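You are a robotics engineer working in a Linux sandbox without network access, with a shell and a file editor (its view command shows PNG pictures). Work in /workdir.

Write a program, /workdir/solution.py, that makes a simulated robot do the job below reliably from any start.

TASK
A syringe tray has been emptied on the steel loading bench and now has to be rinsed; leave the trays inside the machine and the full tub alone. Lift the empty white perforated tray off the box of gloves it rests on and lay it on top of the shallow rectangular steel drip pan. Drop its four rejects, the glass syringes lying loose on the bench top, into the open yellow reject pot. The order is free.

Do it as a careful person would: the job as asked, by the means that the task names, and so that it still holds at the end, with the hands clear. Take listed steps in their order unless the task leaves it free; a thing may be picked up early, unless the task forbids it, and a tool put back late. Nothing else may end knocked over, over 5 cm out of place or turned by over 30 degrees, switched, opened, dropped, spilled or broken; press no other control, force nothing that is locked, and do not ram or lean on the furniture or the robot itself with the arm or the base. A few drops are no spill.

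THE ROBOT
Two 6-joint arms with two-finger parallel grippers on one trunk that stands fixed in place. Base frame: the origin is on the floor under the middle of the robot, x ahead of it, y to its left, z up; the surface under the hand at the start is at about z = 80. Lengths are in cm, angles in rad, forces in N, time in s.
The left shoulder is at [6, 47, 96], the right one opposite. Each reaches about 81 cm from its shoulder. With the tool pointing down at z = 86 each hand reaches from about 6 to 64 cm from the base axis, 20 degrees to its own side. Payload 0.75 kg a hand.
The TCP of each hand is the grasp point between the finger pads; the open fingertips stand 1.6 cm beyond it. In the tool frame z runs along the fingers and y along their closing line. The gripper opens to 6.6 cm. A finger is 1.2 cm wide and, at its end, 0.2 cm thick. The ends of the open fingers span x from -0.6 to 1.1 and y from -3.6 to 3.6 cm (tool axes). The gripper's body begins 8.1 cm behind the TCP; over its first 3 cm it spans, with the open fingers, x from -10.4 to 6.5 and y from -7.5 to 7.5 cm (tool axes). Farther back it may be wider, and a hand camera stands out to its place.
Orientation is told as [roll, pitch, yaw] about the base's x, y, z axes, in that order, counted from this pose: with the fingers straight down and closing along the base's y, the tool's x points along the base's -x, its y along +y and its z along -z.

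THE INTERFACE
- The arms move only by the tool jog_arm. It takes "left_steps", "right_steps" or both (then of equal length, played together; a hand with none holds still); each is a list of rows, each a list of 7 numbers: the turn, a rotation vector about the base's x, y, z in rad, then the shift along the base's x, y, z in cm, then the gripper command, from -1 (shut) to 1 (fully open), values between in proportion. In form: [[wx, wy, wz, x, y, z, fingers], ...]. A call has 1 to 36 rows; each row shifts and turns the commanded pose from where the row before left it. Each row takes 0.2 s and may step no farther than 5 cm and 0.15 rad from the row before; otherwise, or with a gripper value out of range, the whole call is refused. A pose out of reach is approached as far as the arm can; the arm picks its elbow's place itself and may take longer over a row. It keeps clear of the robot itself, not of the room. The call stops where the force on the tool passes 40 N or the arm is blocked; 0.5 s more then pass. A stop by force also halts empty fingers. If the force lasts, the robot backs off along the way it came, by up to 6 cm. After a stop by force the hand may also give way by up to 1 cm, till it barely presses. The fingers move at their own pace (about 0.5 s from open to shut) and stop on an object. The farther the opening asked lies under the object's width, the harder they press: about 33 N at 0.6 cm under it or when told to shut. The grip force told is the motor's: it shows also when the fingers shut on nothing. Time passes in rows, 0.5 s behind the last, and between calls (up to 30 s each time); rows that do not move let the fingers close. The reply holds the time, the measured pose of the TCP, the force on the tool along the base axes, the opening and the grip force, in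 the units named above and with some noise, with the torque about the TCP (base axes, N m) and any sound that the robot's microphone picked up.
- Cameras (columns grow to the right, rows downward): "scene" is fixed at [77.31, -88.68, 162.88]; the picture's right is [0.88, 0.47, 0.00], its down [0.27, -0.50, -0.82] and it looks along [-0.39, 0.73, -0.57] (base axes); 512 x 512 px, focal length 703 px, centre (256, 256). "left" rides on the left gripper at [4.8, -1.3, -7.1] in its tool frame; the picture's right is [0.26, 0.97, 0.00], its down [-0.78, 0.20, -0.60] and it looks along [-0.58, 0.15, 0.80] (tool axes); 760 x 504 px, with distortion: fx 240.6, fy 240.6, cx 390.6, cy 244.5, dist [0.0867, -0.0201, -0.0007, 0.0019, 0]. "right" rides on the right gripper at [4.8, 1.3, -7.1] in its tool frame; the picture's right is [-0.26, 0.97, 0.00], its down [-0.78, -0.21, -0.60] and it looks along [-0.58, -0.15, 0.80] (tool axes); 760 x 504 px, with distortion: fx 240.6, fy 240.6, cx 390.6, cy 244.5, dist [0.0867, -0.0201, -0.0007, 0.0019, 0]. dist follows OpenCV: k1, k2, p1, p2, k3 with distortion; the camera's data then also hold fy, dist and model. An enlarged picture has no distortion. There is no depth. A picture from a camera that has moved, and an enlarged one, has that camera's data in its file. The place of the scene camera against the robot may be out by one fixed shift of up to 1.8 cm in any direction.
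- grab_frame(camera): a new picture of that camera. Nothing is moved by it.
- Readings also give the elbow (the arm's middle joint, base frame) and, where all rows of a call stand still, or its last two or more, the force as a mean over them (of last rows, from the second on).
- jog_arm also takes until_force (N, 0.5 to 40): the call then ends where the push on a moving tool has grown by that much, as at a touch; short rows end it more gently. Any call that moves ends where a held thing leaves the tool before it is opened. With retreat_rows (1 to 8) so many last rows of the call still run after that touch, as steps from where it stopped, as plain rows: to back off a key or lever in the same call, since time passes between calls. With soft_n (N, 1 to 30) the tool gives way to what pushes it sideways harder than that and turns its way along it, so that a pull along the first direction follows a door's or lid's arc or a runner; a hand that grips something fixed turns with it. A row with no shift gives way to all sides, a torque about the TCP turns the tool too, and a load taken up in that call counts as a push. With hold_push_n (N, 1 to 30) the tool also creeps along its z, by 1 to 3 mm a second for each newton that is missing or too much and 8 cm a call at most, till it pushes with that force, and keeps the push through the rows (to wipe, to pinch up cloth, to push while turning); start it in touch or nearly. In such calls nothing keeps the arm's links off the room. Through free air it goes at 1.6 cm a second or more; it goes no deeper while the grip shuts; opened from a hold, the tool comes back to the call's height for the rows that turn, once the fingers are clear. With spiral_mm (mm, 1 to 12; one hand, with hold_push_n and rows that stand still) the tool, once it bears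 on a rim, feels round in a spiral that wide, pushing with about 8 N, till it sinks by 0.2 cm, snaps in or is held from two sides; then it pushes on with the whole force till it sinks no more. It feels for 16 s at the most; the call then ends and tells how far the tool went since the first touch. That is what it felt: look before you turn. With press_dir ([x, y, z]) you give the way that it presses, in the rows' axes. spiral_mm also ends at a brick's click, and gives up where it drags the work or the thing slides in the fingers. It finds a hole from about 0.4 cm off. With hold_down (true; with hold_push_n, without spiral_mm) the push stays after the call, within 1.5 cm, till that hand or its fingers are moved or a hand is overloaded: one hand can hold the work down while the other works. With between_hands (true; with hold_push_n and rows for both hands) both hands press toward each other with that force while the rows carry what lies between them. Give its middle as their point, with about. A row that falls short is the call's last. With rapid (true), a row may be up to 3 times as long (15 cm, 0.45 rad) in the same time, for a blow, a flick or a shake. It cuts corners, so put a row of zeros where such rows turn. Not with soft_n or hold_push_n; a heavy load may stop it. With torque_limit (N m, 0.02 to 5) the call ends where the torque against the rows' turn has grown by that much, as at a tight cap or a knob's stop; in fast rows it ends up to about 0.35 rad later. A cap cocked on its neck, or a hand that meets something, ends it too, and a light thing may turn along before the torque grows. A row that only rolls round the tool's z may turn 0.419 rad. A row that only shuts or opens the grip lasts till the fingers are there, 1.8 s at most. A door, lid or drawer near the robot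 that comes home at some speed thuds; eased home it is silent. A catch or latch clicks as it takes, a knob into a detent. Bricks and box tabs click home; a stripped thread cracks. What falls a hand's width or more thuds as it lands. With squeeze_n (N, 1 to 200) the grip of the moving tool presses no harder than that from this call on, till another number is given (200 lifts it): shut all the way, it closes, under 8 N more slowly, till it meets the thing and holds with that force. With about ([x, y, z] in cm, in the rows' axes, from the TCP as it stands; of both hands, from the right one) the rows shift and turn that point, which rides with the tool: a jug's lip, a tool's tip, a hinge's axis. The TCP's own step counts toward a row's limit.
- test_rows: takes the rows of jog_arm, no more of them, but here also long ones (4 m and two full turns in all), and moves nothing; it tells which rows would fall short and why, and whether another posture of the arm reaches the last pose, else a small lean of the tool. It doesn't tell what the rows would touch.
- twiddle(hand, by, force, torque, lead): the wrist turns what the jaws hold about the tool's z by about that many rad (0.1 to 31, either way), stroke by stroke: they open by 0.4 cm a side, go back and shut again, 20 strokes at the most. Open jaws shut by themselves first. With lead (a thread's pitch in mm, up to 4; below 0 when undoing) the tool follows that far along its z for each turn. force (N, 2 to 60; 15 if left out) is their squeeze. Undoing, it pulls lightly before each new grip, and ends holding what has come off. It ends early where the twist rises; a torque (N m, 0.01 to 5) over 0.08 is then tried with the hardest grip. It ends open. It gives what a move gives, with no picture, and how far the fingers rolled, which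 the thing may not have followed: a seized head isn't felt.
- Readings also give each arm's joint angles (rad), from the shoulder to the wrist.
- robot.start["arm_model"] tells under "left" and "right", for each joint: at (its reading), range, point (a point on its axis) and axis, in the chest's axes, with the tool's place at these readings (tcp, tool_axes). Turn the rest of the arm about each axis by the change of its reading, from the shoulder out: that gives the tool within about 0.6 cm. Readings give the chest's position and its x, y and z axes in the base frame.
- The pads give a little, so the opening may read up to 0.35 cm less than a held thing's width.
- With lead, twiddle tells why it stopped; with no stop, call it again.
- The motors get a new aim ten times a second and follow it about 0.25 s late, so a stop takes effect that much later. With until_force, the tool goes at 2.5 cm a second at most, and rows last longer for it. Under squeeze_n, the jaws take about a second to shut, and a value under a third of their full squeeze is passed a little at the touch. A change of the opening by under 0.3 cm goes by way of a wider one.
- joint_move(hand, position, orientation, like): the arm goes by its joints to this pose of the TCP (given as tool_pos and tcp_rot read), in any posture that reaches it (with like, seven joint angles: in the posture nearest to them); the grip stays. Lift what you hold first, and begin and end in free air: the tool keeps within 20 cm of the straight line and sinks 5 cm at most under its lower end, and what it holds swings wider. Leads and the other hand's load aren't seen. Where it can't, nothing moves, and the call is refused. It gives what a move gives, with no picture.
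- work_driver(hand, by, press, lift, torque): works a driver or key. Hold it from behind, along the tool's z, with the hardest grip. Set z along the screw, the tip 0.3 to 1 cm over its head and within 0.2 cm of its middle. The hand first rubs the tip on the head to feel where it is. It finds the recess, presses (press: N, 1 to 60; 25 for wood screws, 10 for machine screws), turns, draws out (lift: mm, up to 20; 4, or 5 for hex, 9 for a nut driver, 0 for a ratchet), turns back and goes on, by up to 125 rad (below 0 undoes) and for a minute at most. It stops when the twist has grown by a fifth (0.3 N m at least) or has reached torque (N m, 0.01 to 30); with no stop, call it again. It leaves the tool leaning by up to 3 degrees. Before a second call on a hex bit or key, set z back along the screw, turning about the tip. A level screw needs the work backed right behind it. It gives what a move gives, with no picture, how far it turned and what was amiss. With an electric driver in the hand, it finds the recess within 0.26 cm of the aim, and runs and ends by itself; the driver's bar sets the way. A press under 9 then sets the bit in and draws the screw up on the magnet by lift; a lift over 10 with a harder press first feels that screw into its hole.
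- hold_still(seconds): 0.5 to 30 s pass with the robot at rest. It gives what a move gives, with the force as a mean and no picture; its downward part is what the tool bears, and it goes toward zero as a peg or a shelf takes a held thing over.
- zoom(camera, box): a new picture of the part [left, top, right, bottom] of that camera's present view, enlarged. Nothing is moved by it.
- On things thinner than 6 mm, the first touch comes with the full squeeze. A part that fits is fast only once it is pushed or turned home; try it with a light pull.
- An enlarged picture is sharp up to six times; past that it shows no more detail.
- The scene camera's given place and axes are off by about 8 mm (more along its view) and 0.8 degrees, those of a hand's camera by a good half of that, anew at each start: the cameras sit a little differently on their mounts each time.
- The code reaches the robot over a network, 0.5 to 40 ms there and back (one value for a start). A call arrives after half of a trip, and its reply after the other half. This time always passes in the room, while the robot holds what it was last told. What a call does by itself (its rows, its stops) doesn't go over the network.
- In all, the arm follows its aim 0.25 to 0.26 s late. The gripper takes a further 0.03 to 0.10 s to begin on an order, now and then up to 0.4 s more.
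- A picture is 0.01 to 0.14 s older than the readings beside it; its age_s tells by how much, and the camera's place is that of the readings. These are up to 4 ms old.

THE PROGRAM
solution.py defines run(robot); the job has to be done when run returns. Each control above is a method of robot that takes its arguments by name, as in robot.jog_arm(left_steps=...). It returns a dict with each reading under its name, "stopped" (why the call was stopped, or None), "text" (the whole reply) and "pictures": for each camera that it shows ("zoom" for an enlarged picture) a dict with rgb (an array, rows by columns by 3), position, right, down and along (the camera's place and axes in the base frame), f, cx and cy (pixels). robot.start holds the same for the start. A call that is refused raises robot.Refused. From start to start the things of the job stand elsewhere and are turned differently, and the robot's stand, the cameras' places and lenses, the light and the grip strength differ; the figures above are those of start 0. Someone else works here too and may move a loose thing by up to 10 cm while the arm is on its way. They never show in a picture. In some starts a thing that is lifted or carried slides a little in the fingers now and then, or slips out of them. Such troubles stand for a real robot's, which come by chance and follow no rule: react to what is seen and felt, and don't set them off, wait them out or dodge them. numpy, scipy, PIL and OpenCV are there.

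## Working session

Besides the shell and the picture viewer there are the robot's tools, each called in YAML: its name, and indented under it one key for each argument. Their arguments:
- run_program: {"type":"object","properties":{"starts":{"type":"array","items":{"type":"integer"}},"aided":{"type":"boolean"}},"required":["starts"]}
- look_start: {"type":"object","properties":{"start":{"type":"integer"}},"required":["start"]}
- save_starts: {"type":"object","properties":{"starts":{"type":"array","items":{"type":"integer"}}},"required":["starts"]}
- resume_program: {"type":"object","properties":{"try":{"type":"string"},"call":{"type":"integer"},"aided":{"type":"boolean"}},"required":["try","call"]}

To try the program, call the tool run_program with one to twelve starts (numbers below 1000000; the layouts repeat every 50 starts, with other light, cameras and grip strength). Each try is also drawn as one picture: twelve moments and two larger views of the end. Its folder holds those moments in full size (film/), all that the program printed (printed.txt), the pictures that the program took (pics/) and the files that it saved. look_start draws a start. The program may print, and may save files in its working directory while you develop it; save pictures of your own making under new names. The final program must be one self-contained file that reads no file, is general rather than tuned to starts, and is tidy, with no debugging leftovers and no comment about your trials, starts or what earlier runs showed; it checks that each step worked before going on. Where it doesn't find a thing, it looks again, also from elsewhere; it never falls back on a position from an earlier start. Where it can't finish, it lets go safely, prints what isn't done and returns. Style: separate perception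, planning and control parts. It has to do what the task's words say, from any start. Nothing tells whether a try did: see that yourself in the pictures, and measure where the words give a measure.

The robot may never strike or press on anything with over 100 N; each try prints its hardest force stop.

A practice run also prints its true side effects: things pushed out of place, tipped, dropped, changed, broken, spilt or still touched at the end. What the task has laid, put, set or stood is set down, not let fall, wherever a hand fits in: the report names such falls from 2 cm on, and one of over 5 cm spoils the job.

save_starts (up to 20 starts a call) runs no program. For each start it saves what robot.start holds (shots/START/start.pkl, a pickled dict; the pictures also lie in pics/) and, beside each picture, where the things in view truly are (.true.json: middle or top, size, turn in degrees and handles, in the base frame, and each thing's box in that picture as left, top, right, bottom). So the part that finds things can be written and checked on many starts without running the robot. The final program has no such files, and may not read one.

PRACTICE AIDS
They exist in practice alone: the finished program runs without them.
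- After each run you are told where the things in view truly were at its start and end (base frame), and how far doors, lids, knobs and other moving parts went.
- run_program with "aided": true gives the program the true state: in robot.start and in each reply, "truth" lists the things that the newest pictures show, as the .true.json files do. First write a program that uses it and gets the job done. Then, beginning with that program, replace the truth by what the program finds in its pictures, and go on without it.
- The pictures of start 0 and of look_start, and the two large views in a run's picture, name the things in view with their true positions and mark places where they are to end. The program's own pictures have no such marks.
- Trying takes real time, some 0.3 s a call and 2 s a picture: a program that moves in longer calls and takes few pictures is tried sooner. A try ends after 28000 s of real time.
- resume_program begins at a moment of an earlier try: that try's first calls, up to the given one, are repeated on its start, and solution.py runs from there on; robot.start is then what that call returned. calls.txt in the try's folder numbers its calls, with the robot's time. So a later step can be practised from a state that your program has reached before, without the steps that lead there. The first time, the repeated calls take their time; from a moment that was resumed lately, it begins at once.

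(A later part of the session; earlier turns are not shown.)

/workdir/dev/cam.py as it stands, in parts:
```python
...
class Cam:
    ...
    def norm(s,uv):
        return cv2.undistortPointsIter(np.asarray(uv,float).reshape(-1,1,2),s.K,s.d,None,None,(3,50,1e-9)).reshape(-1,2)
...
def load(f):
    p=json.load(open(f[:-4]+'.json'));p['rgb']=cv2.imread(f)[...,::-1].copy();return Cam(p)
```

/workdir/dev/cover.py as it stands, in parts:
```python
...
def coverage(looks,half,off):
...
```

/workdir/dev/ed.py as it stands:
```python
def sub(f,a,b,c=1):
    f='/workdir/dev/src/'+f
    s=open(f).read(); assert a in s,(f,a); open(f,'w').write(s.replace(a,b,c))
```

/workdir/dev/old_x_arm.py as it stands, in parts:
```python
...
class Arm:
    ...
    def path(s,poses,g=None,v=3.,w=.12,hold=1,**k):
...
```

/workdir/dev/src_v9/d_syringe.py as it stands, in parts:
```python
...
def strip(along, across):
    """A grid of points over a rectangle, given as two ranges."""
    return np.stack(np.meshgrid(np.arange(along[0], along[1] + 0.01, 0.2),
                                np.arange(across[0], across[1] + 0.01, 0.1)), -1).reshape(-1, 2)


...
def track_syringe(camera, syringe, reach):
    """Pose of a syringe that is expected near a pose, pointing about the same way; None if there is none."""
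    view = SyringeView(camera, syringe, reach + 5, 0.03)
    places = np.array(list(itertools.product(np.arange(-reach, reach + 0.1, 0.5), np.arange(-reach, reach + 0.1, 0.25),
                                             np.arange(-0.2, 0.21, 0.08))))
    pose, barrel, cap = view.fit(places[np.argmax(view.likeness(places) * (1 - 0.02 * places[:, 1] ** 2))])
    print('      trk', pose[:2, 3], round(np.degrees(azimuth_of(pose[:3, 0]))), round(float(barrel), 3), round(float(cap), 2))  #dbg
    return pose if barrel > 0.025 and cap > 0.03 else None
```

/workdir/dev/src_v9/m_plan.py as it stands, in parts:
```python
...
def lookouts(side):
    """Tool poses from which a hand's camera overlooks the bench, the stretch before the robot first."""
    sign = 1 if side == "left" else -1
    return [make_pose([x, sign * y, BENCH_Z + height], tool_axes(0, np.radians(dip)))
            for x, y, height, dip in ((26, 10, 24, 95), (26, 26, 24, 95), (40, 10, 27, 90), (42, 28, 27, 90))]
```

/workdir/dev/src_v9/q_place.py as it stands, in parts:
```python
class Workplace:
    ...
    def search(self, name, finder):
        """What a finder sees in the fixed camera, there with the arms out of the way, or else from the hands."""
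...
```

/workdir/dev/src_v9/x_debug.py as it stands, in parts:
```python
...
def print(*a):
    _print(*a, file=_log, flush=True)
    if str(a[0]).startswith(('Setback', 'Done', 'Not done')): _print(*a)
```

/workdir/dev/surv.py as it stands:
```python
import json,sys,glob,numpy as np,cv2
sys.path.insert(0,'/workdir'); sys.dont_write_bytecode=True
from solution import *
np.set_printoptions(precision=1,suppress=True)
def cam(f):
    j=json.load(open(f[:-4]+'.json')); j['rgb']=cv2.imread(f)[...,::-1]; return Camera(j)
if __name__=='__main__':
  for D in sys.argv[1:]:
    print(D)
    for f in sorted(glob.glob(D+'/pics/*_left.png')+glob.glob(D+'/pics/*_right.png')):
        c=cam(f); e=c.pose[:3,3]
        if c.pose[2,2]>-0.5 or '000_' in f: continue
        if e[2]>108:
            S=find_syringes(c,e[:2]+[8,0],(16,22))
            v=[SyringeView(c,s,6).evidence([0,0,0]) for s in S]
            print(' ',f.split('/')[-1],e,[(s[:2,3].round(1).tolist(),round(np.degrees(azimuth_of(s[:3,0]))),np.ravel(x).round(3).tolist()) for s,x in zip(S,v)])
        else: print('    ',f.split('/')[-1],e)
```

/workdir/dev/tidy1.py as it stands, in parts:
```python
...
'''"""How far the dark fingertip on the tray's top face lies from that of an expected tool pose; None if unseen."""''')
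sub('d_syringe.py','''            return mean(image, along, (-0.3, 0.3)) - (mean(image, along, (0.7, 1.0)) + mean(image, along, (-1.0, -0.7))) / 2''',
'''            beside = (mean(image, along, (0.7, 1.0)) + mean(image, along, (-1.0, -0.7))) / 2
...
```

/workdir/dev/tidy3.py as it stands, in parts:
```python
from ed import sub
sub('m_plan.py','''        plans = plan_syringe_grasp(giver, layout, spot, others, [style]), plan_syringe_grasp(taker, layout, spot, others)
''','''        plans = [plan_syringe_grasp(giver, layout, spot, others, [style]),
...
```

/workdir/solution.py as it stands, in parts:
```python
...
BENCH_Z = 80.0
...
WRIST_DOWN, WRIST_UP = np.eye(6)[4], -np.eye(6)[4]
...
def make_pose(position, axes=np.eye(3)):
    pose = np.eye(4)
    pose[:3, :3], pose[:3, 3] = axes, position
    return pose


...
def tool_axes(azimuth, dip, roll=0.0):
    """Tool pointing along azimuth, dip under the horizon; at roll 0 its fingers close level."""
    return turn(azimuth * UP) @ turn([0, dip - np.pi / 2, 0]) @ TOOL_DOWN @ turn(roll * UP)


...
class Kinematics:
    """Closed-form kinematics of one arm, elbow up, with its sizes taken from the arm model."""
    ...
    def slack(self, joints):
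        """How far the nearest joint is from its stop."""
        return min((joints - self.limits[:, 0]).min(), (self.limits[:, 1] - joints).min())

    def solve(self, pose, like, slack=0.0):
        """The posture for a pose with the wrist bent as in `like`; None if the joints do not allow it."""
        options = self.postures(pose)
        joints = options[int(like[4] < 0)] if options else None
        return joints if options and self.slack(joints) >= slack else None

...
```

View /workdir/dev/m.png

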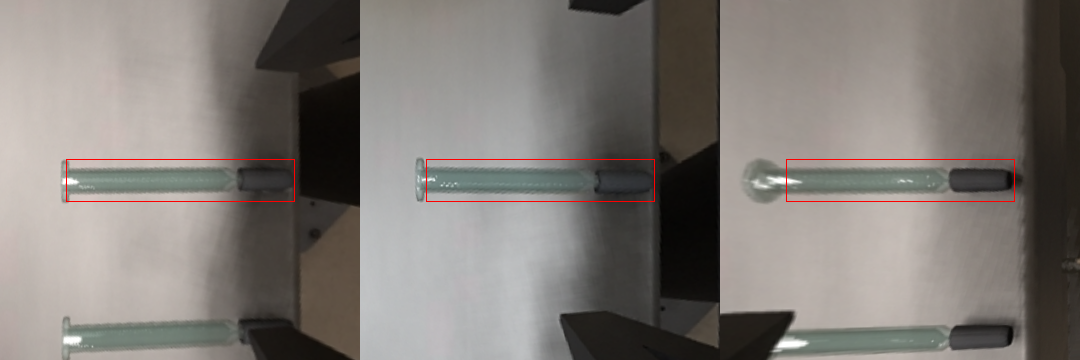

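```bash
cd /workdir/dev && cat > fix3.py <<'EOF'
from ed import sub
sub('d_syringe.py','return pose if barrel > 0.025 and cap > 0.03 else None','return pose if barrel > (0.025 if cap > 0.03 else 0.07) else None')
sub('m_plan.py','''    return [make_pose([x, sign * y, BENCH_Z + height], tool_axes(0, np.radians(dip)))
            for x, y, height, dip in ((26, 10, 24, 95), (26, 26, 24, 95), (40, 10, 27, 90), (42, 28, 27, 90))]''',
'''    spots = (26, 10, 24, 95), (34, 4, 24, 95), (26, 26, 24, 95), (40, 10, 27, 90), (42, 28, 27, 90)
    return [make_pose([x, sign * y, BENCH_Z + height], tool_axes(0, np.radians(dip))) for x, y, height, dip in spots]''')
EOF
PYTHONPATH=. python3 fix3.py && ./build.sh final && python3 cover.py | tail -23 | head -12 && python3 - <<'EOF'
import sys,glob,pickle; sys.path.insert(0,'/workdir'); sys.dont_write_bytecode=True
from solution import *
st=pickle.load(open(sorted(glob.glob('/workdir/shots/*/start.pkl'))[0],'rb'))
for side in ('left','right'):
    k=Kinematics(st['arm_model'][side],np.array(st['chest position']))
    print(side,[np.round(k.solve(p,WRIST_DOWN,0.05),2).tolist() for p in lookouts(side)])
EOF
awk 'length>120 {print FNR": "length": "$0}' ../solution.py; rm -rf src_v10; cp -r src src_v10; cp ../solution.py final_v10.py
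```

```text
1682 ../solution.py
025_start2039/pics/145_right.png [ 39.8 -14.7] -63 0.015 0.22
   -38 -34 -30 -26 -22 -18 -14 -10 -6  -2  2   6   10  14  18  22  26  30  34  38  
24 1 1 1 1 1 1 2 2 2 2 2 2 2 2 1 1 1 2 2 2 2 2 1 1 1 2 2 2 2 2 2 2 2 1 1 1 1 1 1
26 1 1 1 1 1 1 2 2 2 2 2 2 2 2 3 2 2 2 2 2 2 2 2 2 3 2 2 2 2 2 2 2 2 1 1 1 1 1 1
28 1 1 1 1 1 1 2 2 2 3 3 3 3 3 3 2 3 3 2 2 2 3 3 2 3 3 3 3 3 3 2 2 2 1 1 1 1 1 1
30 . 1 1 1 1 1 1 1 2 3 3 3 3 3 3 3 3 4 4 4 4 4 3 3 3 3 3 3 3 3 3 2 2 1 1 1 1 1 1
32 . . 1 1 1 1 1 2 2 2 3 3 3 3 4 3 4 4 3 3 3 4 4 3 4 3 2 2 2 3 2 2 1 1 1 1 1 1 .
34 . 1 1 1 1 1 2 2 2 3 4 4 4 4 4 4 3 3 3 3 3 4 4 4 3 3 3 3 3 3 3 2 2 1 1 1 1 . .
36 1 1 2 1 1 2 2 2 2 3 4 4 4 4 4 4 3 3 3 3 3 3 4 4 4 4 3 3 3 2 2 2 2 2 1 1 2 1 1
38 1 1 2 2 2 2 3 2 3 3 3 3 4 4 4 4 4 4 4 3 4 4 4 4 4 4 3 3 4 3 3 2 3 2 2 2 2 1 1
40 1 2 2 2 2 2 3 3 3 4 3 3 3 4 4 3 5 4 5 4 4 5 5 4 4 4 4 2 3 3 3 3 3 2 2 2 2 1 1
42 1 1 1 1 2 2 2 2 2 2 2 3 3 3 3 3 3 4 4 4 4 4 4 4 4 4 4 3 2 2 2 2 2 2 2 1 1 1 1Traceback (most recent call last):
  File "<stdin>", line 6, in <module>
    return _wrapfunc(a, 'round', decimals=decimals, out=out)
    return _wrapit(obj, method, *args, **kwds)
    result = getattr(arr, method)(*args, **kwds)
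TypeError: unsupported operand type(s) for *: 'NoneType' and 'float'
```

run_program:
  starts: [3035,3038,3039,3000,3001,3002,3003,3004,3005,3006,3007,3008]
  aided: false

```text
start 3035: the program ran to its end; ended at 403 s after 214 calls; force stops 1, the hardest at 40 N; side effects: none; picture: runs/026_start3035/film.png
truly, at the start (base frame, cm): empty syringe tray middle [57.0, 28.0, 87.5], turned -90.0 degrees; steel drip pan middle [51.8, -11.0, 81.4], turned 46.0 degrees; sound sample syringe middle [30.9, 2.0, 80.5], turned -90.0 degrees; reject pot middle [35.0, 23.1, 85.9], turned -71.0 degrees; sound sample syringe middle [30.9, -3.0, 80.5], turned -90.0 degrees; sound sample syringe middle [30.9, -8.0, 80.5], turned -90.0 degrees; cracked sample syringe middle [30.9, -13.0, 80.5], turned -90.0 degrees; tip cap middle [27.5, -8.0, 80.4], turned -90.0 degrees; tip cap middle [27.5, -3.0, 80.4], turned -90.0 degrees; tip cap middle [27.5, -13.0, 80.4], turned -90.0 degrees; tip cap middle [27.5, 2.0, 80.4], turned -90.0 degrees; magnifying glass middle [56.5, 74.5, 80.9], turned -85.0 degrees; sponge middle [56.0, 55.0, 81.6]; left bench drawer middle [42.8, 74.0, 67.3], slid to 0.0 (shut 0.0, open 34.0)
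truly, at the end (base frame, cm): empty syringe tray middle [52.2, -10.9, 83.7], turned -70.0 degrees; steel drip pan middle [51.8, -11.0, 81.4], turned 46.0 degrees; reject pot middle [35.0, 23.1, 85.9], turned -71.0 degrees; sponge middle [56.0, 55.0, 81.6]
truly, parts that move: left bench drawer slides from 0 (shut) to 340 (open) mm: 0 at the start, 0 to 0 on the way, 0 at the end; right bench drawer slides from 0 (shut) to 340 (open) mm: 0 at the start, 0 to 0 on the way, 0 at the end; tare button slides from 0 (shut) to 2 (open) mm: -0 at the start, -0 to -0 on the way, -0 at the end
Setback: the right arm was held up: stopped in row 2 (right hand): the force on the tool passed its limit at 40 N (the readings are from after the stop); the commanded pose is now the measured one
Setback: the pot is out of the right arm's reach
Done.

start 3038: the program ran to its end; ended at 318 s after 171 calls; force stops 0; side effects: none; picture: runs/026_start3038/film.png
truly, at the start (base frame, cm): empty syringe tray middle [52.0, 28.0, 87.5], turned -90.0 degrees; steel drip pan middle [48.3, -10.2, 81.4], turned 128.0 degrees; sound sample syringe middle [25.9, 2.0, 80.5], turned -90.0 degrees; reject pot middle [31.1, 22.7, 85.9], turned -169.0 degrees; sound sample syringe middle [25.9, -3.0, 80.5], turned -90.0 degrees; sound sample syringe middle [25.9, -8.0, 80.5], turned -90.0 degrees; cracked sample syringe middle [25.9, -13.0, 80.5], turned -90.0 degrees; tip cap middle [22.5, -13.0, 80.4], turned -90.0 degrees; tip cap middle [22.5, -8.0, 80.4], turned -90.0 degrees; tip cap middle [22.5, -3.0, 80.4], turned -90.0 degrees; tip cap middle [22.5, 2.0, 80.4], turned -90.0 degrees; box of nitrile gloves middle [52.0, 28.0, 83.3], turned 0.0 degrees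; right bench drawer middle [37.8, -14.8, 67.3], slid to 0.0 (shut 0.0, open 34.0)
truly, at the end (base frame, cm): empty syringe tray middle [45.0, -2.1, 83.7], turned -82.0 degrees; steel drip pan middle [44.9, -2.4, 81.4], turned 128.0 degrees; reject pot middle [31.1, 22.7, 85.9], turned -169.0 degrees; sponge middle [51.0, 55.0, 81.6]
truly, parts that move: right bench drawer slides from 0 (shut) to 340 (open) mm: 0 at the start, 0 to 0 on the way, 0 at the end; tare button slides from 0 (shut) to 2 (open) mm: -0 at the start, -0 to -0 on the way, -0 at the end
Done.

start 3039: the program ran to its end; ended at 277 s after 170 calls; force stops 0; side effects: none; picture: runs/026_start3039/film.png
truly, at the start (base frame, cm): empty syringe tray middle [52.0, 28.0, 87.5], turned -90.0 degrees; steel drip pan middle [44.9, -9.3, 81.4], turned 135.0 degrees; sound sample syringe middle [25.9, 2.0, 80.5], turned -90.0 degrees; reject pot middle [30.3, 17.7, 85.9], turned 40.0 degrees; sound sample syringe middle [25.9, -3.0, 80.5], turned -90.0 degrees; sound sample syringe middle [25.9, -8.0, 80.5], turned -90.0 degrees; cracked sample syringe middle [25.9, -13.0, 80.5], turned -90.0 degrees; tip cap middle [22.5, -13.0, 80.4], turned -90.0 degrees; tip cap middle [22.5, -8.0, 80.4], turned -90.0 degrees; tip cap middle [22.5, -3.0, 80.4], turned -90.0 degrees; tip cap middle [22.5, 2.0, 80.4], turned -90.0 degrees; box of nitrile gloves middle [52.0, 28.0, 83.3], turned 0.0 degrees; right bench drawer middle [37.8, -14.8, 67.3], slid to 0.0 (shut 0.0, open 34.0)
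truly, at the end (base frame, cm): empty syringe tray middle [45.2, -9.0, 83.7], turned -73.0 degrees; steel drip pan middle [44.9, -9.3, 81.4], turned 135.0 degrees; reject pot middle [30.3, 17.7, 85.9], turned 40.0 degrees; sponge middle [51.0, 55.0, 81.6]
truly, parts that move: right bench drawer slides from 0 (shut) to 340 (open) mm: 0 at the start, 0 to 0 on the way, 0 at the end; tare button slides from 0 (shut) to 2 (open) mm: -0 at the start, -0 to -0 on the way, -0 at the end
Done.

start 3000: the program ran to its end; ended at 284 s after 177 calls; force stops 0; side effects: none; picture: runs/026_start3000/film.png
truly, at the start (base frame, cm): empty syringe tray middle [52.0, 23.0, 87.5], turned -90.0 degrees; steel drip pan middle [44.8, -12.3, 81.4], turned -110.0 degrees; sound sample syringe middle [25.9, -3.0, 80.5], turned -90.0 degrees; reject pot middle [33.5, 15.3, 85.9], turned -10.0 degrees; sound sample syringe middle [25.9, -8.0, 80.5], turned -90.0 degrees; sound sample syringe middle [25.9, -13.0, 80.5], turned -90.0 degrees; cracked sample syringe middle [25.9, -18.0, 80.5], turned -90.0 degrees; tip cap middle [22.5, -18.0, 80.4], turned -90.0 degrees; tip cap middle [22.5, -13.0, 80.4], turned -90.0 degrees; tip cap middle [22.5, -8.0, 80.4], turned -90.0 degrees; magnifying glass middle [51.5, 69.5, 80.9], turned -85.0 degrees; tip cap middle [22.5, -3.0, 80.4], turned -90.0 degrees; sponge middle [51.0, 50.0, 81.6]; batch card middle [63.0, 72.0, 80.0], turned -86.0 degrees; left bench drawer middle [37.8, 69.0, 67.3], slid to 0.0 (shut 0.0, open 34.0); wiping cloth middle [57.8, 91.8, 80.1]
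truly, at the end (base frame, cm): empty syringe tray middle [44.6, -12.6, 83.7], turned -70.0 degrees; steel drip pan middle [44.8, -12.3, 81.4], turned -110.0 degrees; reject pot middle [33.6, 15.4, 85.9], turned -9.0 degrees; sponge middle [51.0, 50.0, 81.6]; magnifying glass middle [51.5, 69.5, 80.9], turned -85.0 degrees
truly, parts that move: left bench drawer slides from 0 (shut) to 340 (open) mm: 0 at the start, 0 to 0 on the way, 0 at the end; tare button slides from 0 (shut) to 2 (open) mm: -0 at the start, -0 to -0 on the way, -0 at the end; right bench drawer slides from 0 (shut) to 340 (open) mm: 0 at the start, 0 to 0 on the way, 0 at the end
Done.

start 3001: the program ran to its end; ended at 285 s after 175 calls; force stops 0; side effects: none; picture: runs/026_start3001/film.png
truly, at the start (base frame, cm): empty syringe tray middle [52.0, 18.0, 87.5], turned -90.0 degrees; steel drip pan middle [44.0, -18.1, 81.4], turned 15.0 degrees; sound sample syringe middle [25.9, -8.0, 80.5], turned -90.0 degrees; reject pot middle [33.3, 14.6, 85.9], turned 171.0 degrees; sound sample syringe middle [25.9, -13.0, 80.5], turned -90.0 degrees; sound sample syringe middle [25.9, -18.0, 80.5], turned -90.0 degrees; cracked sample syringe middle [25.9, -23.0, 80.5], turned -90.0 degrees; tip cap middle [22.5, -18.0, 80.4], turned -90.0 degrees; tip cap middle [22.5, -23.0, 80.4], turned -90.0 degrees; tip cap middle [22.5, -13.0, 80.4], turned -90.0 degrees; tip cap middle [22.5, -8.0, 80.4], turned -90.0 degrees; box of nitrile gloves middle [52.0, 18.0, 83.3], turned 0.0 degrees
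truly, at the end (base frame, cm): empty syringe tray middle [44.0, -17.9, 83.7], turned -51.0 degrees; steel drip pan middle [44.0, -18.1, 81.4], turned 15.0 degrees; reject pot middle [33.3, 14.6, 85.9], turned 171.0 degrees; magnifying glass middle [51.5, 64.5, 80.9], turned -85.0 degrees
truly, parts that move: right bench drawer slides from 0 (shut) to 340 (open) mm: 0 at the start, 0 to 0 on the way, 0 at the end; tare button slides from 0 (shut) to 2 (open) mm: -0 at the start, -0 to -0 on the way, -0 at the end
Done.

start 3002: the program ran to its end; ended at 277 s after 167 calls; force stops 0; side effects: none; picture: runs/026_start3002/film.png
truly, at the start (base frame, cm): empty syringe tray middle [52.0, 23.0, 87.5], turned -90.0 degrees; steel drip pan middle [45.9, -4.8, 81.4], turned 60.0 degrees; sound sample syringe middle [25.9, -3.0, 80.5], turned -90.0 degrees; reject pot middle [31.3, 15.6, 85.9], turned 94.0 degrees; sound sample syringe middle [25.9, -8.0, 80.5], turned -90.0 degrees; sound sample syringe middle [25.9, -13.0, 80.5], turned -90.0 degrees; cracked sample syringe middle [25.9, -18.0, 80.5], turned -90.0 degrees; tip cap middle [22.5, -13.0, 80.4], turned -90.0 degrees; tip cap middle [22.5, -8.0, 80.4], turned -90.0 degrees; tip cap middle [22.5, -18.0, 80.4], turned -90.0 degrees; tip cap middle [22.5, -3.0, 80.4], turned -90.0 degrees; box of nitrile gloves middle [52.0, 23.0, 83.3], turned 0.0 degrees
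truly, at the end (base frame, cm): empty syringe tray middle [45.9, -5.0, 83.7], turned -74.0 degrees; steel drip pan middle [45.9, -4.8, 81.4], turned 60.0 degrees; sound sample syringe middle [29.7, 14.3, 81.6], turned -121.0 degrees; reject pot middle [31.3, 15.6, 85.9], turned 94.0 degrees; sound sample syringe middle [31.0, 15.1, 81.7], turned 93.0 degrees; sponge middle [51.0, 50.0, 81.6]
truly, parts that move: right bench drawer slides from 0 (shut) to 340 (open) mm: 0 at the start, 0 to 0 on the way, 0 at the end; tare button slides from 0 (shut) to 2 (open) mm: -0 at the start, -0 to -0 on the way, -0 at the end
Done.

start 3003: the program ran to its end; ended at 358 s after 188 calls; force stops 0; side effects: none; picture: runs/026_start3003/film.png
truly, at the start (base frame, cm): empty syringe tray middle [57.0, 28.0, 87.5], turned -90.0 degrees; steel drip pan middle [60.2, -12.8, 81.4], turned 48.0 degrees; sound sample syringe middle [30.9, 2.0, 80.5], turned -90.0 degrees; reject pot middle [35.9, 27.4, 85.9], turned 120.0 degrees; sound sample syringe middle [30.9, -3.0, 80.5], turned -90.0 degrees; sound sample syringe middle [30.9, -8.0, 80.5], turned -90.0 degrees; cracked sample syringe middle [30.9, -13.0, 80.5], turned -90.0 degrees; tip cap middle [27.5, -13.0, 80.4], turned -90.0 degrees; tip cap middle [27.5, -8.0, 80.4], turned -90.0 degrees; tip cap middle [27.5, -3.0, 80.4], turned -90.0 degrees; tip cap middle [27.5, 2.0, 80.4], turned -90.0 degrees; magnifying glass middle [56.5, 74.5, 80.9], turned -85.0 degrees; sponge middle [56.0, 55.0, 81.6]; left bench drawer middle [42.9, 74.0, 67.3], slid to 0.0 (shut 0.0, open 34.0)
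truly, at the end (base frame, cm): empty syringe tray middle [60.7, -12.7, 83.7], turned -77.0 degrees; steel drip pan middle [60.2, -12.8, 81.4], turned 48.0 degrees; reject pot middle [35.9, 27.3, 85.9], turned 120.0 degrees; sponge middle [56.0, 55.0, 81.6]
truly, parts that move: left bench drawer slides from 0 (shut) to 340 (open) mm: 0 at the start, 0 to 0 on the way, 0 at the end; right bench drawer slides from 0 (shut) to 340 (open) mm: 0 at the start, 0 to 0 on the way, 0 at the end; tare button slides from 0 (shut) to 2 (open) mm: -0 at the start, -0 to -0 on the way, -0 at the end
Done.

start 3004: the program ran to its end; ended at 319 s after 165 calls; force stops 0; side effects: none; picture: runs/026_start3004/film.png
truly, at the start (base frame, cm): empty syringe tray middle [57.0, 23.0, 87.5], turned -90.0 degrees; steel drip pan middle [60.2, -7.5, 81.4], turned -82.0 degrees; sound sample syringe middle [30.9, -3.0, 80.5], turned -90.0 degrees; reject pot middle [32.6, 20.4, 85.9], turned -172.0 degrees; sound sample syringe middle [30.9, -8.0, 80.5], turned -90.0 degrees; sound sample syringe middle [30.9, -13.0, 80.5], turned -90.0 degrees; cracked sample syringe middle [30.9, -18.0, 80.5], turned -90.0 degrees; tip cap middle [27.5, -13.0, 80.4], turned -90.0 degrees; tip cap middle [27.5, -8.0, 80.4], turned -90.0 degrees; tip cap middle [27.5, -18.0, 80.4], turned -90.0 degrees; tip cap middle [27.5, -3.0, 80.4], turned -90.0 degrees; magnifying glass middle [56.5, 69.5, 80.9], turned -85.0 degrees; sponge middle [56.0, 50.0, 81.6]
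truly, at the end (base frame, cm): empty syringe tray middle [60.7, -7.5, 83.7], turned -54.0 degrees; steel drip pan middle [60.2, -7.5, 81.4], turned -82.0 degrees; reject pot middle [32.6, 20.4, 85.9], turned -172.0 degrees
truly, parts that move: tare button slides from 0 (shut) to 2 (open) mm: -0 at the start, -0 to -0 on the way, -0 at the end; right bench drawer slides from 0 (shut) to 340 (open) mm: 0 at the start, 0 to 0 on the way, 0 at the end; left bench drawer slides from 0 (shut) to 340 (open) mm: 0 at the start, 0 to 0 on the way, 0 at the end
Done.

start 3005: the program ran to its end; ended at 289 s after 175 calls; force stops 0; side effects: none; picture: runs/026_start3005/film.png
truly, at the start (base frame, cm): empty syringe tray middle [52.0, 18.0, 87.5], turned -90.0 degrees; steel drip pan middle [52.6, -18.7, 81.4], turned -174.0 degrees; sound sample syringe middle [25.9, -8.0, 80.5], turned -90.0 degrees; reject pot middle [29.0, 7.8, 85.9], turned 5.0 degrees; sound sample syringe middle [25.9, -13.0, 80.5], turned -90.0 degrees; sound sample syringe middle [25.9, -18.0, 80.5], turned -90.0 degrees; cracked sample syringe middle [25.9, -23.0, 80.5], turned -90.0 degrees; tip cap middle [22.5, -23.0, 80.4], turned -90.0 degrees; tip cap middle [22.5, -18.0, 80.4], turned -90.0 degrees; tip cap middle [22.5, -8.0, 80.4], turned -90.0 degrees; tip cap middle [22.5, -13.0, 80.4], turned -90.0 degrees; box of nitrile gloves middle [52.0, 18.0, 83.3], turned 0.0 degrees; right bench drawer middle [37.8, -24.8, 67.3], slid to 0.0 (shut 0.0, open 34.0)
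truly, at the end (base frame, cm): empty syringe tray middle [52.4, -18.5, 83.7], turned -62.0 degrees; steel drip pan middle [52.6, -18.7, 81.4], turned -174.0 degrees; sound sample syringe middle [29.9, 9.3, 83.7], turned -28.0 degrees; reject pot middle [29.0, 7.9, 85.9], turned 5.0 degrees; magnifying glass middle [51.5, 64.5, 80.9], turned -85.0 degrees
truly, parts that move: right bench drawer slides from 0 (shut) to 340 (open) mm: 0 at the start, 0 to 0 on the way, 0 at the end; left bench drawer slides from 0 (shut) to 340 (open) mm: 0 at the start, 0 to 0 on the way, 0 at the end; tare button slides from 0 (shut) to 2 (open) mm: -0 at the start, -0 to -0 on the way, -0 at the end
Done.

start 3006: the program ran to its end; ended at 238 s after 149 calls; force stops 0; side effects: none; picture: runs/026_start3006/film.png
truly, at the start (base frame, cm): empty syringe tray middle [57.0, 18.0, 87.5], turned -90.0 degrees; steel drip pan middle [54.5, -14.6, 81.4], turned 100.0 degrees; sound sample syringe middle [30.9, -8.0, 80.5], turned -90.0 degrees; reject pot middle [32.3, 14.0, 85.9], turned -160.0 degrees; sound sample syringe middle [30.9, -13.0, 80.5], turned -90.0 degrees; sound sample syringe middle [30.9, -18.0, 80.5], turned -90.0 degrees; cracked sample syringe middle [30.9, -23.0, 80.5], turned -90.0 degrees; tip cap middle [27.5, -18.0, 80.4], turned -90.0 degrees; tip cap middle [27.5, -23.0, 80.4], turned -90.0 degrees; tip cap middle [27.5, -13.0, 80.4], turned -90.0 degrees; tip cap middle [27.5, -8.0, 80.4], turned -90.0 degrees; magnifying glass middle [56.5, 64.5, 80.9], turned -85.0 degrees; sponge middle [56.0, 45.0, 81.6]; batch card middle [68.0, 67.0, 80.0], turned -86.0 degrees; wiping cloth middle [62.8, 86.8, 80.1]
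truly, at the end (base frame, cm): empty syringe tray middle [54.1, -15.3, 83.7], turned -94.0 degrees; steel drip pan middle [54.5, -14.6, 81.4], turned 100.0 degrees; reject pot middle [32.3, 14.1, 85.9], turned -159.0 degrees; magnifying glass middle [56.5, 64.5, 80.9], turned -85.0 degrees; sponge middle [56.0, 45.0, 81.6]; batch card middle [68.0, 67.0, 80.0], turned -86.0 degrees; wiping cloth middle [62.8, 86.8, 80.1]
truly, parts that move: right bench drawer slides from 0 (shut) to 340 (open) mm: 0 at the start, 0 to 0 on the way, 0 at the end; left bench drawer slides from 0 (shut) to 340 (open) mm: 0 at the start, 0 to 0 on the way, 0 at the end; tare button slides from 0 (shut) to 2 (open) mm: -0 at the start, -0 to -0 on the way, -0 at the end
Done.

start 3007: the program ran to its end; ended at 278 s after 170 calls; force stops 0; side effects: none; picture: runs/026_start3007/film.png
truly, at the start (base frame, cm): empty syringe tray middle [52.0, 18.0, 87.5], turned -90.0 degrees; steel drip pan middle [44.5, -10.1, 81.4], turned 51.0 degrees; sound sample syringe middle [25.9, -8.0, 80.5], turned -90.0 degrees; reject pot middle [28.1, 15.4, 85.9], turned 1.0 degrees; sound sample syringe middle [25.9, -13.0, 80.5], turned -90.0 degrees; sound sample syringe middle [25.9, -18.0, 80.5], turned -90.0 degrees; cracked sample syringe middle [25.9, -23.0, 80.5], turned -90.0 degrees; tip cap middle [22.5, -18.0, 80.4], turned -90.0 degrees; tip cap middle [22.5, -13.0, 80.4], turned -90.0 degrees; tip cap middle [22.5, -23.0, 80.4], turned -90.0 degrees; magnifying glass middle [51.5, 64.5, 80.9], turned -85.0 degrees; tip cap middle [22.5, -8.0, 80.4], turned -90.0 degrees; sponge middle [51.0, 45.0, 81.6]; batch card middle [63.0, 67.0, 80.0],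 turned -86.0 degrees; wiping cloth middle [57.8, 86.8, 80.1]
truly, at the end (base frame, cm): empty syringe tray middle [44.0, -11.1, 83.7], turned -71.0 degrees; steel drip pan middle [44.5, -10.1, 81.4], turned 51.0 degrees; reject pot middle [28.1, 15.4, 85.9], turned 1.0 degrees
truly, parts that move: right bench drawer slides from 0 (shut) to 340 (open) mm: 0 at the start, 0 to 0 on the way, 0 at the end; left bench drawer slides from 0 (shut) to 340 (open) mm: 0 at the start, 0 to 0 on the way, 0 at the end; tare button slides from 0 (shut) to 2 (open) mm: -0 at the start, -0 to -0 on the way, -0 at the end
Done.

start 3008: the program ran to its end; ended at 240 s after 148 calls; force stops 0; side effects: none; picture: runs/026_start3008/film.png
truly, at the start (base frame, cm): empty syringe tray middle [52.0, 18.0, 87.5], turned -90.0 degrees; steel drip pan middle [48.0, -20.5, 81.4], turned -32.0 degrees; sound sample syringe middle [25.9, -8.0, 80.5], turned -90.0 degrees; reject pot middle [32.5, 16.9, 85.9], turned 155.0 degrees; sound sample syringe middle [25.9, -13.0, 80.5], turned -90.0 degrees; sound sample syringe middle [25.9, -18.0, 80.5], turned -90.0 degrees; cracked sample syringe middle [25.9, -23.0, 80.5], turned -90.0 degrees; tip cap middle [22.5, -23.0, 80.4], turned -90.0 degrees; magnifying glass middle [51.5, 64.5, 80.9], turned -85.0 degrees; tip cap middle [22.5, -18.0, 80.4], turned -90.0 degrees; sponge middle [51.0, 45.0, 81.6]; batch card middle [63.0, 67.0, 80.0], turned -86.0 degrees; wiping cloth middle [57.8, 86.8, 80.1]
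truly, at the end (base frame, cm): empty syringe tray middle [48.1, -20.1, 83.7], turned -78.0 degrees; steel drip pan middle [48.0, -20.5, 81.4], turned -32.0 degrees; reject pot middle [32.6, 17.0, 85.9], turned 155.0 degrees; magnifying glass middle [51.5, 64.5, 80.9], turned -85.0 degrees; sponge middle [51.0, 45.0, 81.6]; batch card middle [63.0, 67.0, 80.0], turned -86.0 degrees; wiping cloth middle [57.8, 86.8, 80.1]; ink pad middle [78.5, 64.0, 80.8], turned -90.0 degrees; tare button middle [69.4, 34.2, 81.9], slid to -0.0 (shut 0.0, open 0.2)
truly, parts that move: tare button slides from 0 (shut) to 2 (open) mm: -0 at the start, -0 to -0 on the way, -0 at the end; right bench drawer slides from 0 (shut) to 340 (open) mm: 0 at the start, 0 to 0 on the way, 0 at the end
Done.
```

```bash
cd /workdir/dev; python3 - <<'EOF'
import sys,glob,pickle; sys.path.insert(0,'/workdir'); sys.dont_write_bytecode=True
from solution import *
st=pickle.load(open(sorted(glob.glob('/workdir/shots/*/start.pkl'))[0],'rb'))
for side in ('left','right'):
    k=Kinematics(st['arm_model'][side],np.array(st['chest position']))
    print(side,np.round(k.limits.T,2).tolist())
    for p in lookouts(side):
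        q=k.solve(p,WRIST_DOWN,-1); print('  ',p[:3,3],np.round(q,2),round(k.slack(q),3))
EOF
cd ../runs; ls 026_start3035/pics | grep -E '(left|right).png' | sed 's/.png//' | tr '\n' ' '; echo; grep -l "passed its limit" */printed.txt; grep -B6 -A3 -n "passed its limit" 020_start38/log.txt | cut -c1-220 | head -30
```

```text
left [[-3.05, -1.82, 0.75, -3.05, -1.83, -3.05], [3.05, 1.22, 3.11, 3.05, 2.2, 3.05]]
   [ 26.  10. 104.] [1.04 0.24 1.33 0.08 1.62 1.04] 0.579
   [ 34.   4. 104.] [0.97 0.68 0.62 0.08 1.9  0.99] -0.128
   [ 26.  26. 104.] [ 0.77 -0.18  1.85  0.06  1.54  0.76] 0.655
   [ 40.  10. 107.] [ 0.83  0.6   0.65 -0.    1.89  0.83] -0.093
   [ 42.  28. 107.] [ 0.49  0.16  1.33 -0.    1.65  0.49] 0.55
right [[-3.05, -1.82, 0.75, -3.05, -1.83, -3.05], [3.05, 1.22, 3.11, 3.05, 2.2, 3.05]]
   [ 26. -10. 104.] [1.04 0.24 1.33 0.08 1.62 1.04] 0.579
   [ 34.  -4. 104.] [0.97 0.68 0.62 0.08 1.9  0.99] -0.13
   [ 26. -26. 104.] [ 0.77 -0.18  1.85  0.06  1.54  0.76] 0.655
   [ 40. -10. 107.] [0.83 0.6  0.65 0.   1.89 0.83] -0.095
   [ 42. -28. 107.] [0.49 0.16 1.33 0.   1.65 0.49] 0.55
000_left 000_right 008_right 013_right 016_right 027_right 030_right 048_right 055_left 058_left 069_left 073_left 082_right 088_left 091_left 101_left 105_left 113_right 119_left 122_left 131_left 135_left 143_right 147_right 150_right 165_right 170_left 173_left 183_left 187_left 195_right 207_left 
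016_start16/printed.txt
017_start1024/printed.txt
017_start1025/printed.txt
017_start6/printed.txt
019_start38/printed.txt
019_start39/printed.txt
020_start38/printed.txt
021_start2010/printed.txt
021_start2017/printed.txt
026_start3035/printed.txt
25-   r t=34.7 n=9  p=[ 26.42 -11.88  98.22] w=0.67 gf=27.7 F=[ 2.  6. -4.] q=[1.04 0.01 1.84 0.   1.01 1.01] 
26-   r t=38.9 n=18  p=[29.19 13.06 99.03] w=0.67 gf=28.0 F=[ -7. -17.   0.] q=[ 1.19  0.5   1.38  0.17  0.32 -0.17] 
27-      pot in hand (array([31.42, 23.48, 92.08]), array([0., 0., 0.]))
28-      pot (array([31.99, 20.86, 91.7 ]), array([0., 0., 0.]))
29-   r t=41.3 n=8  p=[31.41 23.17 98.1 ] w=0.67 gf=28.1 F=[-13. -35.  -5.] q=[ 1.23  0.98  0.53 -0.02  0.67  0.02] 
30-   r t=42.2 n=2  p=[31.23 23.06 97.2 ] w=0.67 gf=28.1 F=[ 9. 24.  4.] q=[ 1.23  0.98  0.55 -0.05  0.67  0.06] 
31:   r t=43.4 n=2  p=[31.04 22.94 97.05] w=0.67 gf=27.7 F=[-10. -30.  -6.] q=[ 1.23  0.98  0.55 -0.04  0.68  0.04] ['stops so far: 1, the hardest at 40 N', 'stopped in row 2 (right hand): the force on the tool passed it
32:Setback: the right arm was held up: stopped in row 2 (right hand): the force on the tool passed its limit at 40 N (the readings are from after the stop); the commanded pose is now the measured one
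33-   r t=44.5 n=3  p=[31.06 22.92 97.31] w=0.67 gf=27.8 F=[12. 30.  0.] q=[ 1.23  0.97  0.56 -0.04  0.67  0.04] ['stops so far: 1, the hardest at 40 N']
34-   r t=51.2 n=29  p=[ 25.88 -12.46  90.45] w=0.67 gf=27.8 F=[ 8. 14. -4.] q=[ 1.07  0.23  1.81 -0.06  1.08  1.07] ['stops so far: 1, the hardest at 40 N']
35-   r t=53.1 n=7  p=[ 25.93 -12.38  83.93] w=0.67 gf=27.5 F=[1. 3. 6.] q=[1.05 0.34 1.9  0.   0.87 1.01] ['stops so far: 1, the hardest at 40 N']
```

```bash
cd /workdir/dev; cat src/x_debug.py | head -60
```

```text
np.set_printoptions(precision=2, suppress=True, linewidth=170)
def trace_call(arm, reply, n, options):
    extra = [l for l in reply['text'].split('\n') if not l.startswith(('left_', 'right_', 'clock', 'chest')) and 'joints allow' not in l and l.strip()]
    print(f"   {arm.side[0]} t={reply['clock']} n={n} {options or ''} p={arm.read_pose[:3, 3]} w={arm.width} gf={reply[arm.side + '_grasp_force']} F={np.array(reply[arm.side + '_wrist_force']).round(0)} q={arm.joints}", extra or '')

def show(tag, T):
    print('     ', tag, None if T is None else (T[:3, 3], np.degrees(turn_vector(T[:3, :3])).round(1)))

_print, _log = print, open('log.txt', 'w')
def print(*a):
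    _print(*a, file=_log, flush=True)
    if str(a[0]).startswith(('Setback', 'Done', 'Not done')): _print(*a)
```

```bash
cd /workdir/dev; python3 - <<'EOF'
import glob,re,numpy as np
rows=[];stops=[]
for f in sorted(glob.glob('/workdir/runs/01[6-9]*/log.txt')+glob.glob('/workdir/runs/02*/log.txt')):
    prev=''
    for l in open(f):
        m=re.search(r'F=\[([^\]]*)\] q=\[([^\]]*)\]',l)
        if m:
            F=np.array(m[1].split(),float);q=np.array(m[2].split(),float)
            rows.append((q[2],np.linalg.norm(F)))
            if 'passed it' in l: print(f[14:],l[:140].strip())
A=np.array(rows)
for lo in np.arange(0.4,1.3,0.1):
    s=A[(A[:,0]>=lo)&(A[:,0]<lo+0.1),1]
    if len(s): print(round(lo,1),len(s),np.percentile(s,[50,90,100]).round())
EOF
cat > cover2.py <<'EOF'
from cover import *
import pickle
st=pickle.load(open(sorted(glob.glob('/workdir/shots/*/start.pkl'))[0],'rb'))
k=Kinematics(st['arm_model']['left'],np.array(st['chest position']))
def mk(spots):
    def f(side):
        sign = 1 if side == "left" else -1
        return [make_pose([x, sign * y, BENCH_Z + h], tool_axes(0, np.radians(d))) for x, y, h, d in spots]
    return f
for spots in ([(26, 10, 24, 95), (34, 8, 24, 85), (26, 26, 24, 95), (42, 12, 25, 78), (42, 28, 27, 90)],):
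    print([np.round(k.solve(p,WRIST_DOWN,-1)[2],2) for p in mk(spots)('left')])
    coverage(mk(spots),(16,22),[4,0])
EOF
python3 cover2.py | tail -23
```

```text
016_start16/log.txt r t=29.4 n=4 {'hold_push_n': 3} p=[ 26.21 -17.89  81.5 ] w=2.24 gf=0.2 F=[2. 2. 3.] q=[ 0.96  0.3   2.07 -0.    0.78  0.93] ['stops so fa
017_start1024/log.txt r t=263.0 n=10  p=[ 43.37 -12.69  86.93] w=5.62 gf=0.6 F=[2. 4. 1.] q=[ 0.95  0.63  2.16  0.6  -1.21  1.07] ['stops so far: 1, the hardes
017_start1025/log.txt r t=166.7 n=3  p=[34.81 13.44 90.74] w=0.68 gf=17.2 F=[-13. -27.  -5.] q=[ 1.13  0.94  0.66 -0.01  1.07  0.02] ['stops so far: 1, the har
017_start1025/log.txt r t=180.5 n=4  p=[35.18 13.64 94.11] w=2.17 gf=0.0 F=[-14. -27.  -7.] q=[ 1.12  0.9   0.63 -0.    1.08  0.01] ['heard: thud', 'stops so f
017_start6/log.txt l t=245.2 n=6  p=[40.88 45.2  86.33] w=6.62 gf=0.2 F=[-3. -1.  4.] q=[-0.49  0.46  2.56 -1.2  -1.32  1.98] ['stops so far: 1, the hardest
017_start6/log.txt l t=265.7 n=6  p=[40.64 44.74 86.3 ] w=6.62 gf=0.1 F=[-2. -1.  4.] q=[-0.47  0.46  2.59 -1.14 -1.33  1.97] ['stops so far: 2, the hardest
017_start6/log.txt l t=287.2 n=6  p=[40.47 44.34 86.25] w=6.62 gf=0.1 F=[ 0. -2. -1.] q=[-0.46  0.46  2.59 -1.15 -1.32  1.96] ['stops so far: 3, the hardest
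017_start6/log.txt l t=307.9 n=6  p=[40.37 44.59 86.25] w=6.62 gf=0.0 F=[-1.  1.  2.] q=[-0.47  0.46  2.59 -1.16 -1.32  1.97] ['stops so far: 4, the hardest
017_start6/log.txt l t=329.1 n=6  p=[40.67 44.68 86.4 ] w=6.62 gf=0.0 F=[-1.  0.  2.] q=[-0.46  0.47  2.59 -1.12 -1.35  1.97] ['stops so far: 5, the hardest
019_start38/log.txt r t=132.1 n=2  p=[31.79 22.71 94.48] w=0.65 gf=28.6 F=[ -6. -13.  -3.] q=[ 1.22  0.96  0.7  -0.04  0.51  0.05] ['stops so far: 1, the har
019_start39/log.txt r t=33.2 n=4 {'hold_push_n': 3} p=[ 25.41 -13.21  81.76] w=2.06 gf=0.1 F=[-1. -3.  2.] q=[1.05 0.37 1.93 0.   0.83 1.08] ['stops so far:
020_start38/log.txt r t=43.4 n=2  p=[31.04 22.94 97.05] w=0.67 gf=27.7 F=[-10. -30.  -6.] q=[ 1.23  0.98  0.55 -0.04  0.68  0.04] ['stops so far: 1, the hard
021_start2010/log.txt r t=102.8 n=24  p=[ 74.4  -41.12  89.59] w=3.38 gf=29.7 F=[-28.   4.   1.] q=[-0.16  1.07  0.98 -1.39 -1.02  2.76] ['stops so far: 2, the
021_start2010/log.txt r t=105.9 n=22  p=[ 71.14 -36.31  89.42] w=3.36 gf=29.1 F=[-23.   2.   2.] q=[-0.09  0.95  1.2  -1.35 -1.01  2.67] ['stops so far: 3, the
021_start2010/log.txt r t=109.2 n=18  p=[ 63.95 -29.26  90.77] w=3.31 gf=28.7 F=[-18.  -0.   2.] q=[ 0.03  0.74  1.55 -1.29 -1.    2.55] ['stops so far: 4, the
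021_start2010/log.txt r t=131.5 n=17  p=[ 43.62 -21.02  90.08] w=3.18 gf=15.0 F=[3. 3. 3.] q=[ 0.23  0.45  1.85 -1.96 -1.15  2.84] ['stops so far: 5, the harde
021_start2017/log.txt r t=28.0 n=4 {'hold_push_n': 3} p=[ 26.52 -18.91  81.62] w=2.26 gf=0.0 F=[-4. -4.  0.] q=[0.94 0.28 2.09 0.   0.78 0.89] ['stops so far:
0.5 15 [36. 37. 38.]
0.6 58 [23. 36. 37.]
0.7 66 [26. 33. 35.]
0.8 87 [12. 30. 33.]
0.9 117 [17. 29. 36.]
1.0 173 [16. 26. 30.]
1.1 382 [ 9. 25. 30.]
1.2 566 [10. 22. 30.]
[np.float64(1.33), np.float64(1.09), np.float64(1.85), np.float64(1.04), np.float64(1.33)]
   -38 -34 -30 -26 -22 -18 -14 -10 -6  -2  2   6   10  14  18  22  26  30  34  38  
24 1 1 1 1 1 1 2 2 2 2 2 2 2 2 1 1 1 2 2 2 2 2 1 1 1 2 2 2 2 2 2 2 2 1 1 1 1 1 1
26 1 1 1 1 1 1 2 2 2 2 2 2 2 2 2 1 2 2 2 2 2 2 2 1 2 2 2 2 2 2 2 2 2 1 1 1 1 1 1
28 1 1 1 1 1 1 2 2 2 2 2 2 2 2 2 1 2 2 2 2 2 2 2 1 2 2 2 2 2 2 2 2 2 1 1 1 1 1 1
30 . 1 1 1 1 1 2 2 2 3 3 3 2 2 2 2 2 2 2 2 2 2 2 2 2 2 2 3 3 3 3 3 2 1 1 1 1 1 1
32 . . 1 1 1 1 2 2 2 2 3 3 3 3 3 2 2 2 1 1 2 2 2 2 3 3 2 2 2 3 2 2 2 1 1 1 1 1 .
34 . 1 1 1 1 1 1 2 2 2 3 3 3 3 3 3 2 2 2 1 2 3 3 3 2 2 2 2 2 2 2 2 2 1 1 1 1 . .
36 1 1 2 1 1 1 2 2 2 2 3 3 2 2 3 3 3 3 3 3 3 3 3 3 2 2 2 2 2 1 2 2 2 1 1 1 2 1 1
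38 1 1 2 2 2 2 3 2 3 2 3 2 2 2 3 3 3 3 3 2 3 3 3 3 2 2 2 2 3 2 2 2 3 2 2 2 2 1 1
40 1 2 2 2 2 3 3 4 4 4 3 3 2 2 2 3 3 3 3 2 2 3 3 3 2 2 2 2 3 4 3 4 3 3 2 2 2 1 1
42 1 1 1 2 2 3 2 2 2 3 3 3 2 3 2 2 2 2 2 2 2 2 2 2 2 3 2 3 3 3 3 3 3 3 2 2 1 1 1
44 1 1 1 1 2 2 2 2 2 2 3 3 3 3 3 3 2 2 2 2 2 2 2 3 3 3 3 3 3 3 3 3 3 2 2 1 1 1 1
46 1 1 1 1 1 2 2 2 2 2 3 3 3 3 2 3 2 2 3 2 3 3 3 3 2 3 3 3 3 2 2 2 2 2 1 1 1 1 1
48 1 1 1 1 1 2 2 2 2 2 3 3 3 3 2 2 3 3 3 3 4 4 3 3 2 3 3 3 2 2 2 2 2 2 1 1 1 1 1
50 1 1 1 1 1 2 2 2 2 2 2 2 2 2 2 2 2 2 2 2 2 2 2 3 2 2 2 2 2 2 2 2 2 2 1 1 1 1 1
52 1 1 1 1 1 2 2 2 2 2 2 2 2 2 2 1 2 2 2 2 2 2 2 1 2 2 1 1 2 2 2 2 2 2 1 1 1 1 1
54 1 1 1 1 1 1 2 2 2 2 2 2 2 2 1 1 1 2 2 2 2 2 1 1 1 1 1 1 1 1 2 2 2 2 1 1 1 1 1
56 1 1 1 1 1 1 1 2 2 2 2 2 1 1 1 1 1 2 2 2 2 2 1 1 1 1 1 1 1 1 2 2 2 2 1 1 1 1 1
58 . . . . . . . . . . . . . . . . . . . . . . . . . . . . . . . . . . . . . . .
60 . . . . . . . . . . . . . . . . . . . . . . . . . . . . . . . . . . . . . . .
62 . . . . . . . . . . . . . . . . . . . . . . . . . . . . . . . . . . . . . . .
64 . . . . . . . . . . . . . . . . . . . . . . . . . . . . . . . . . . . . . . .
```

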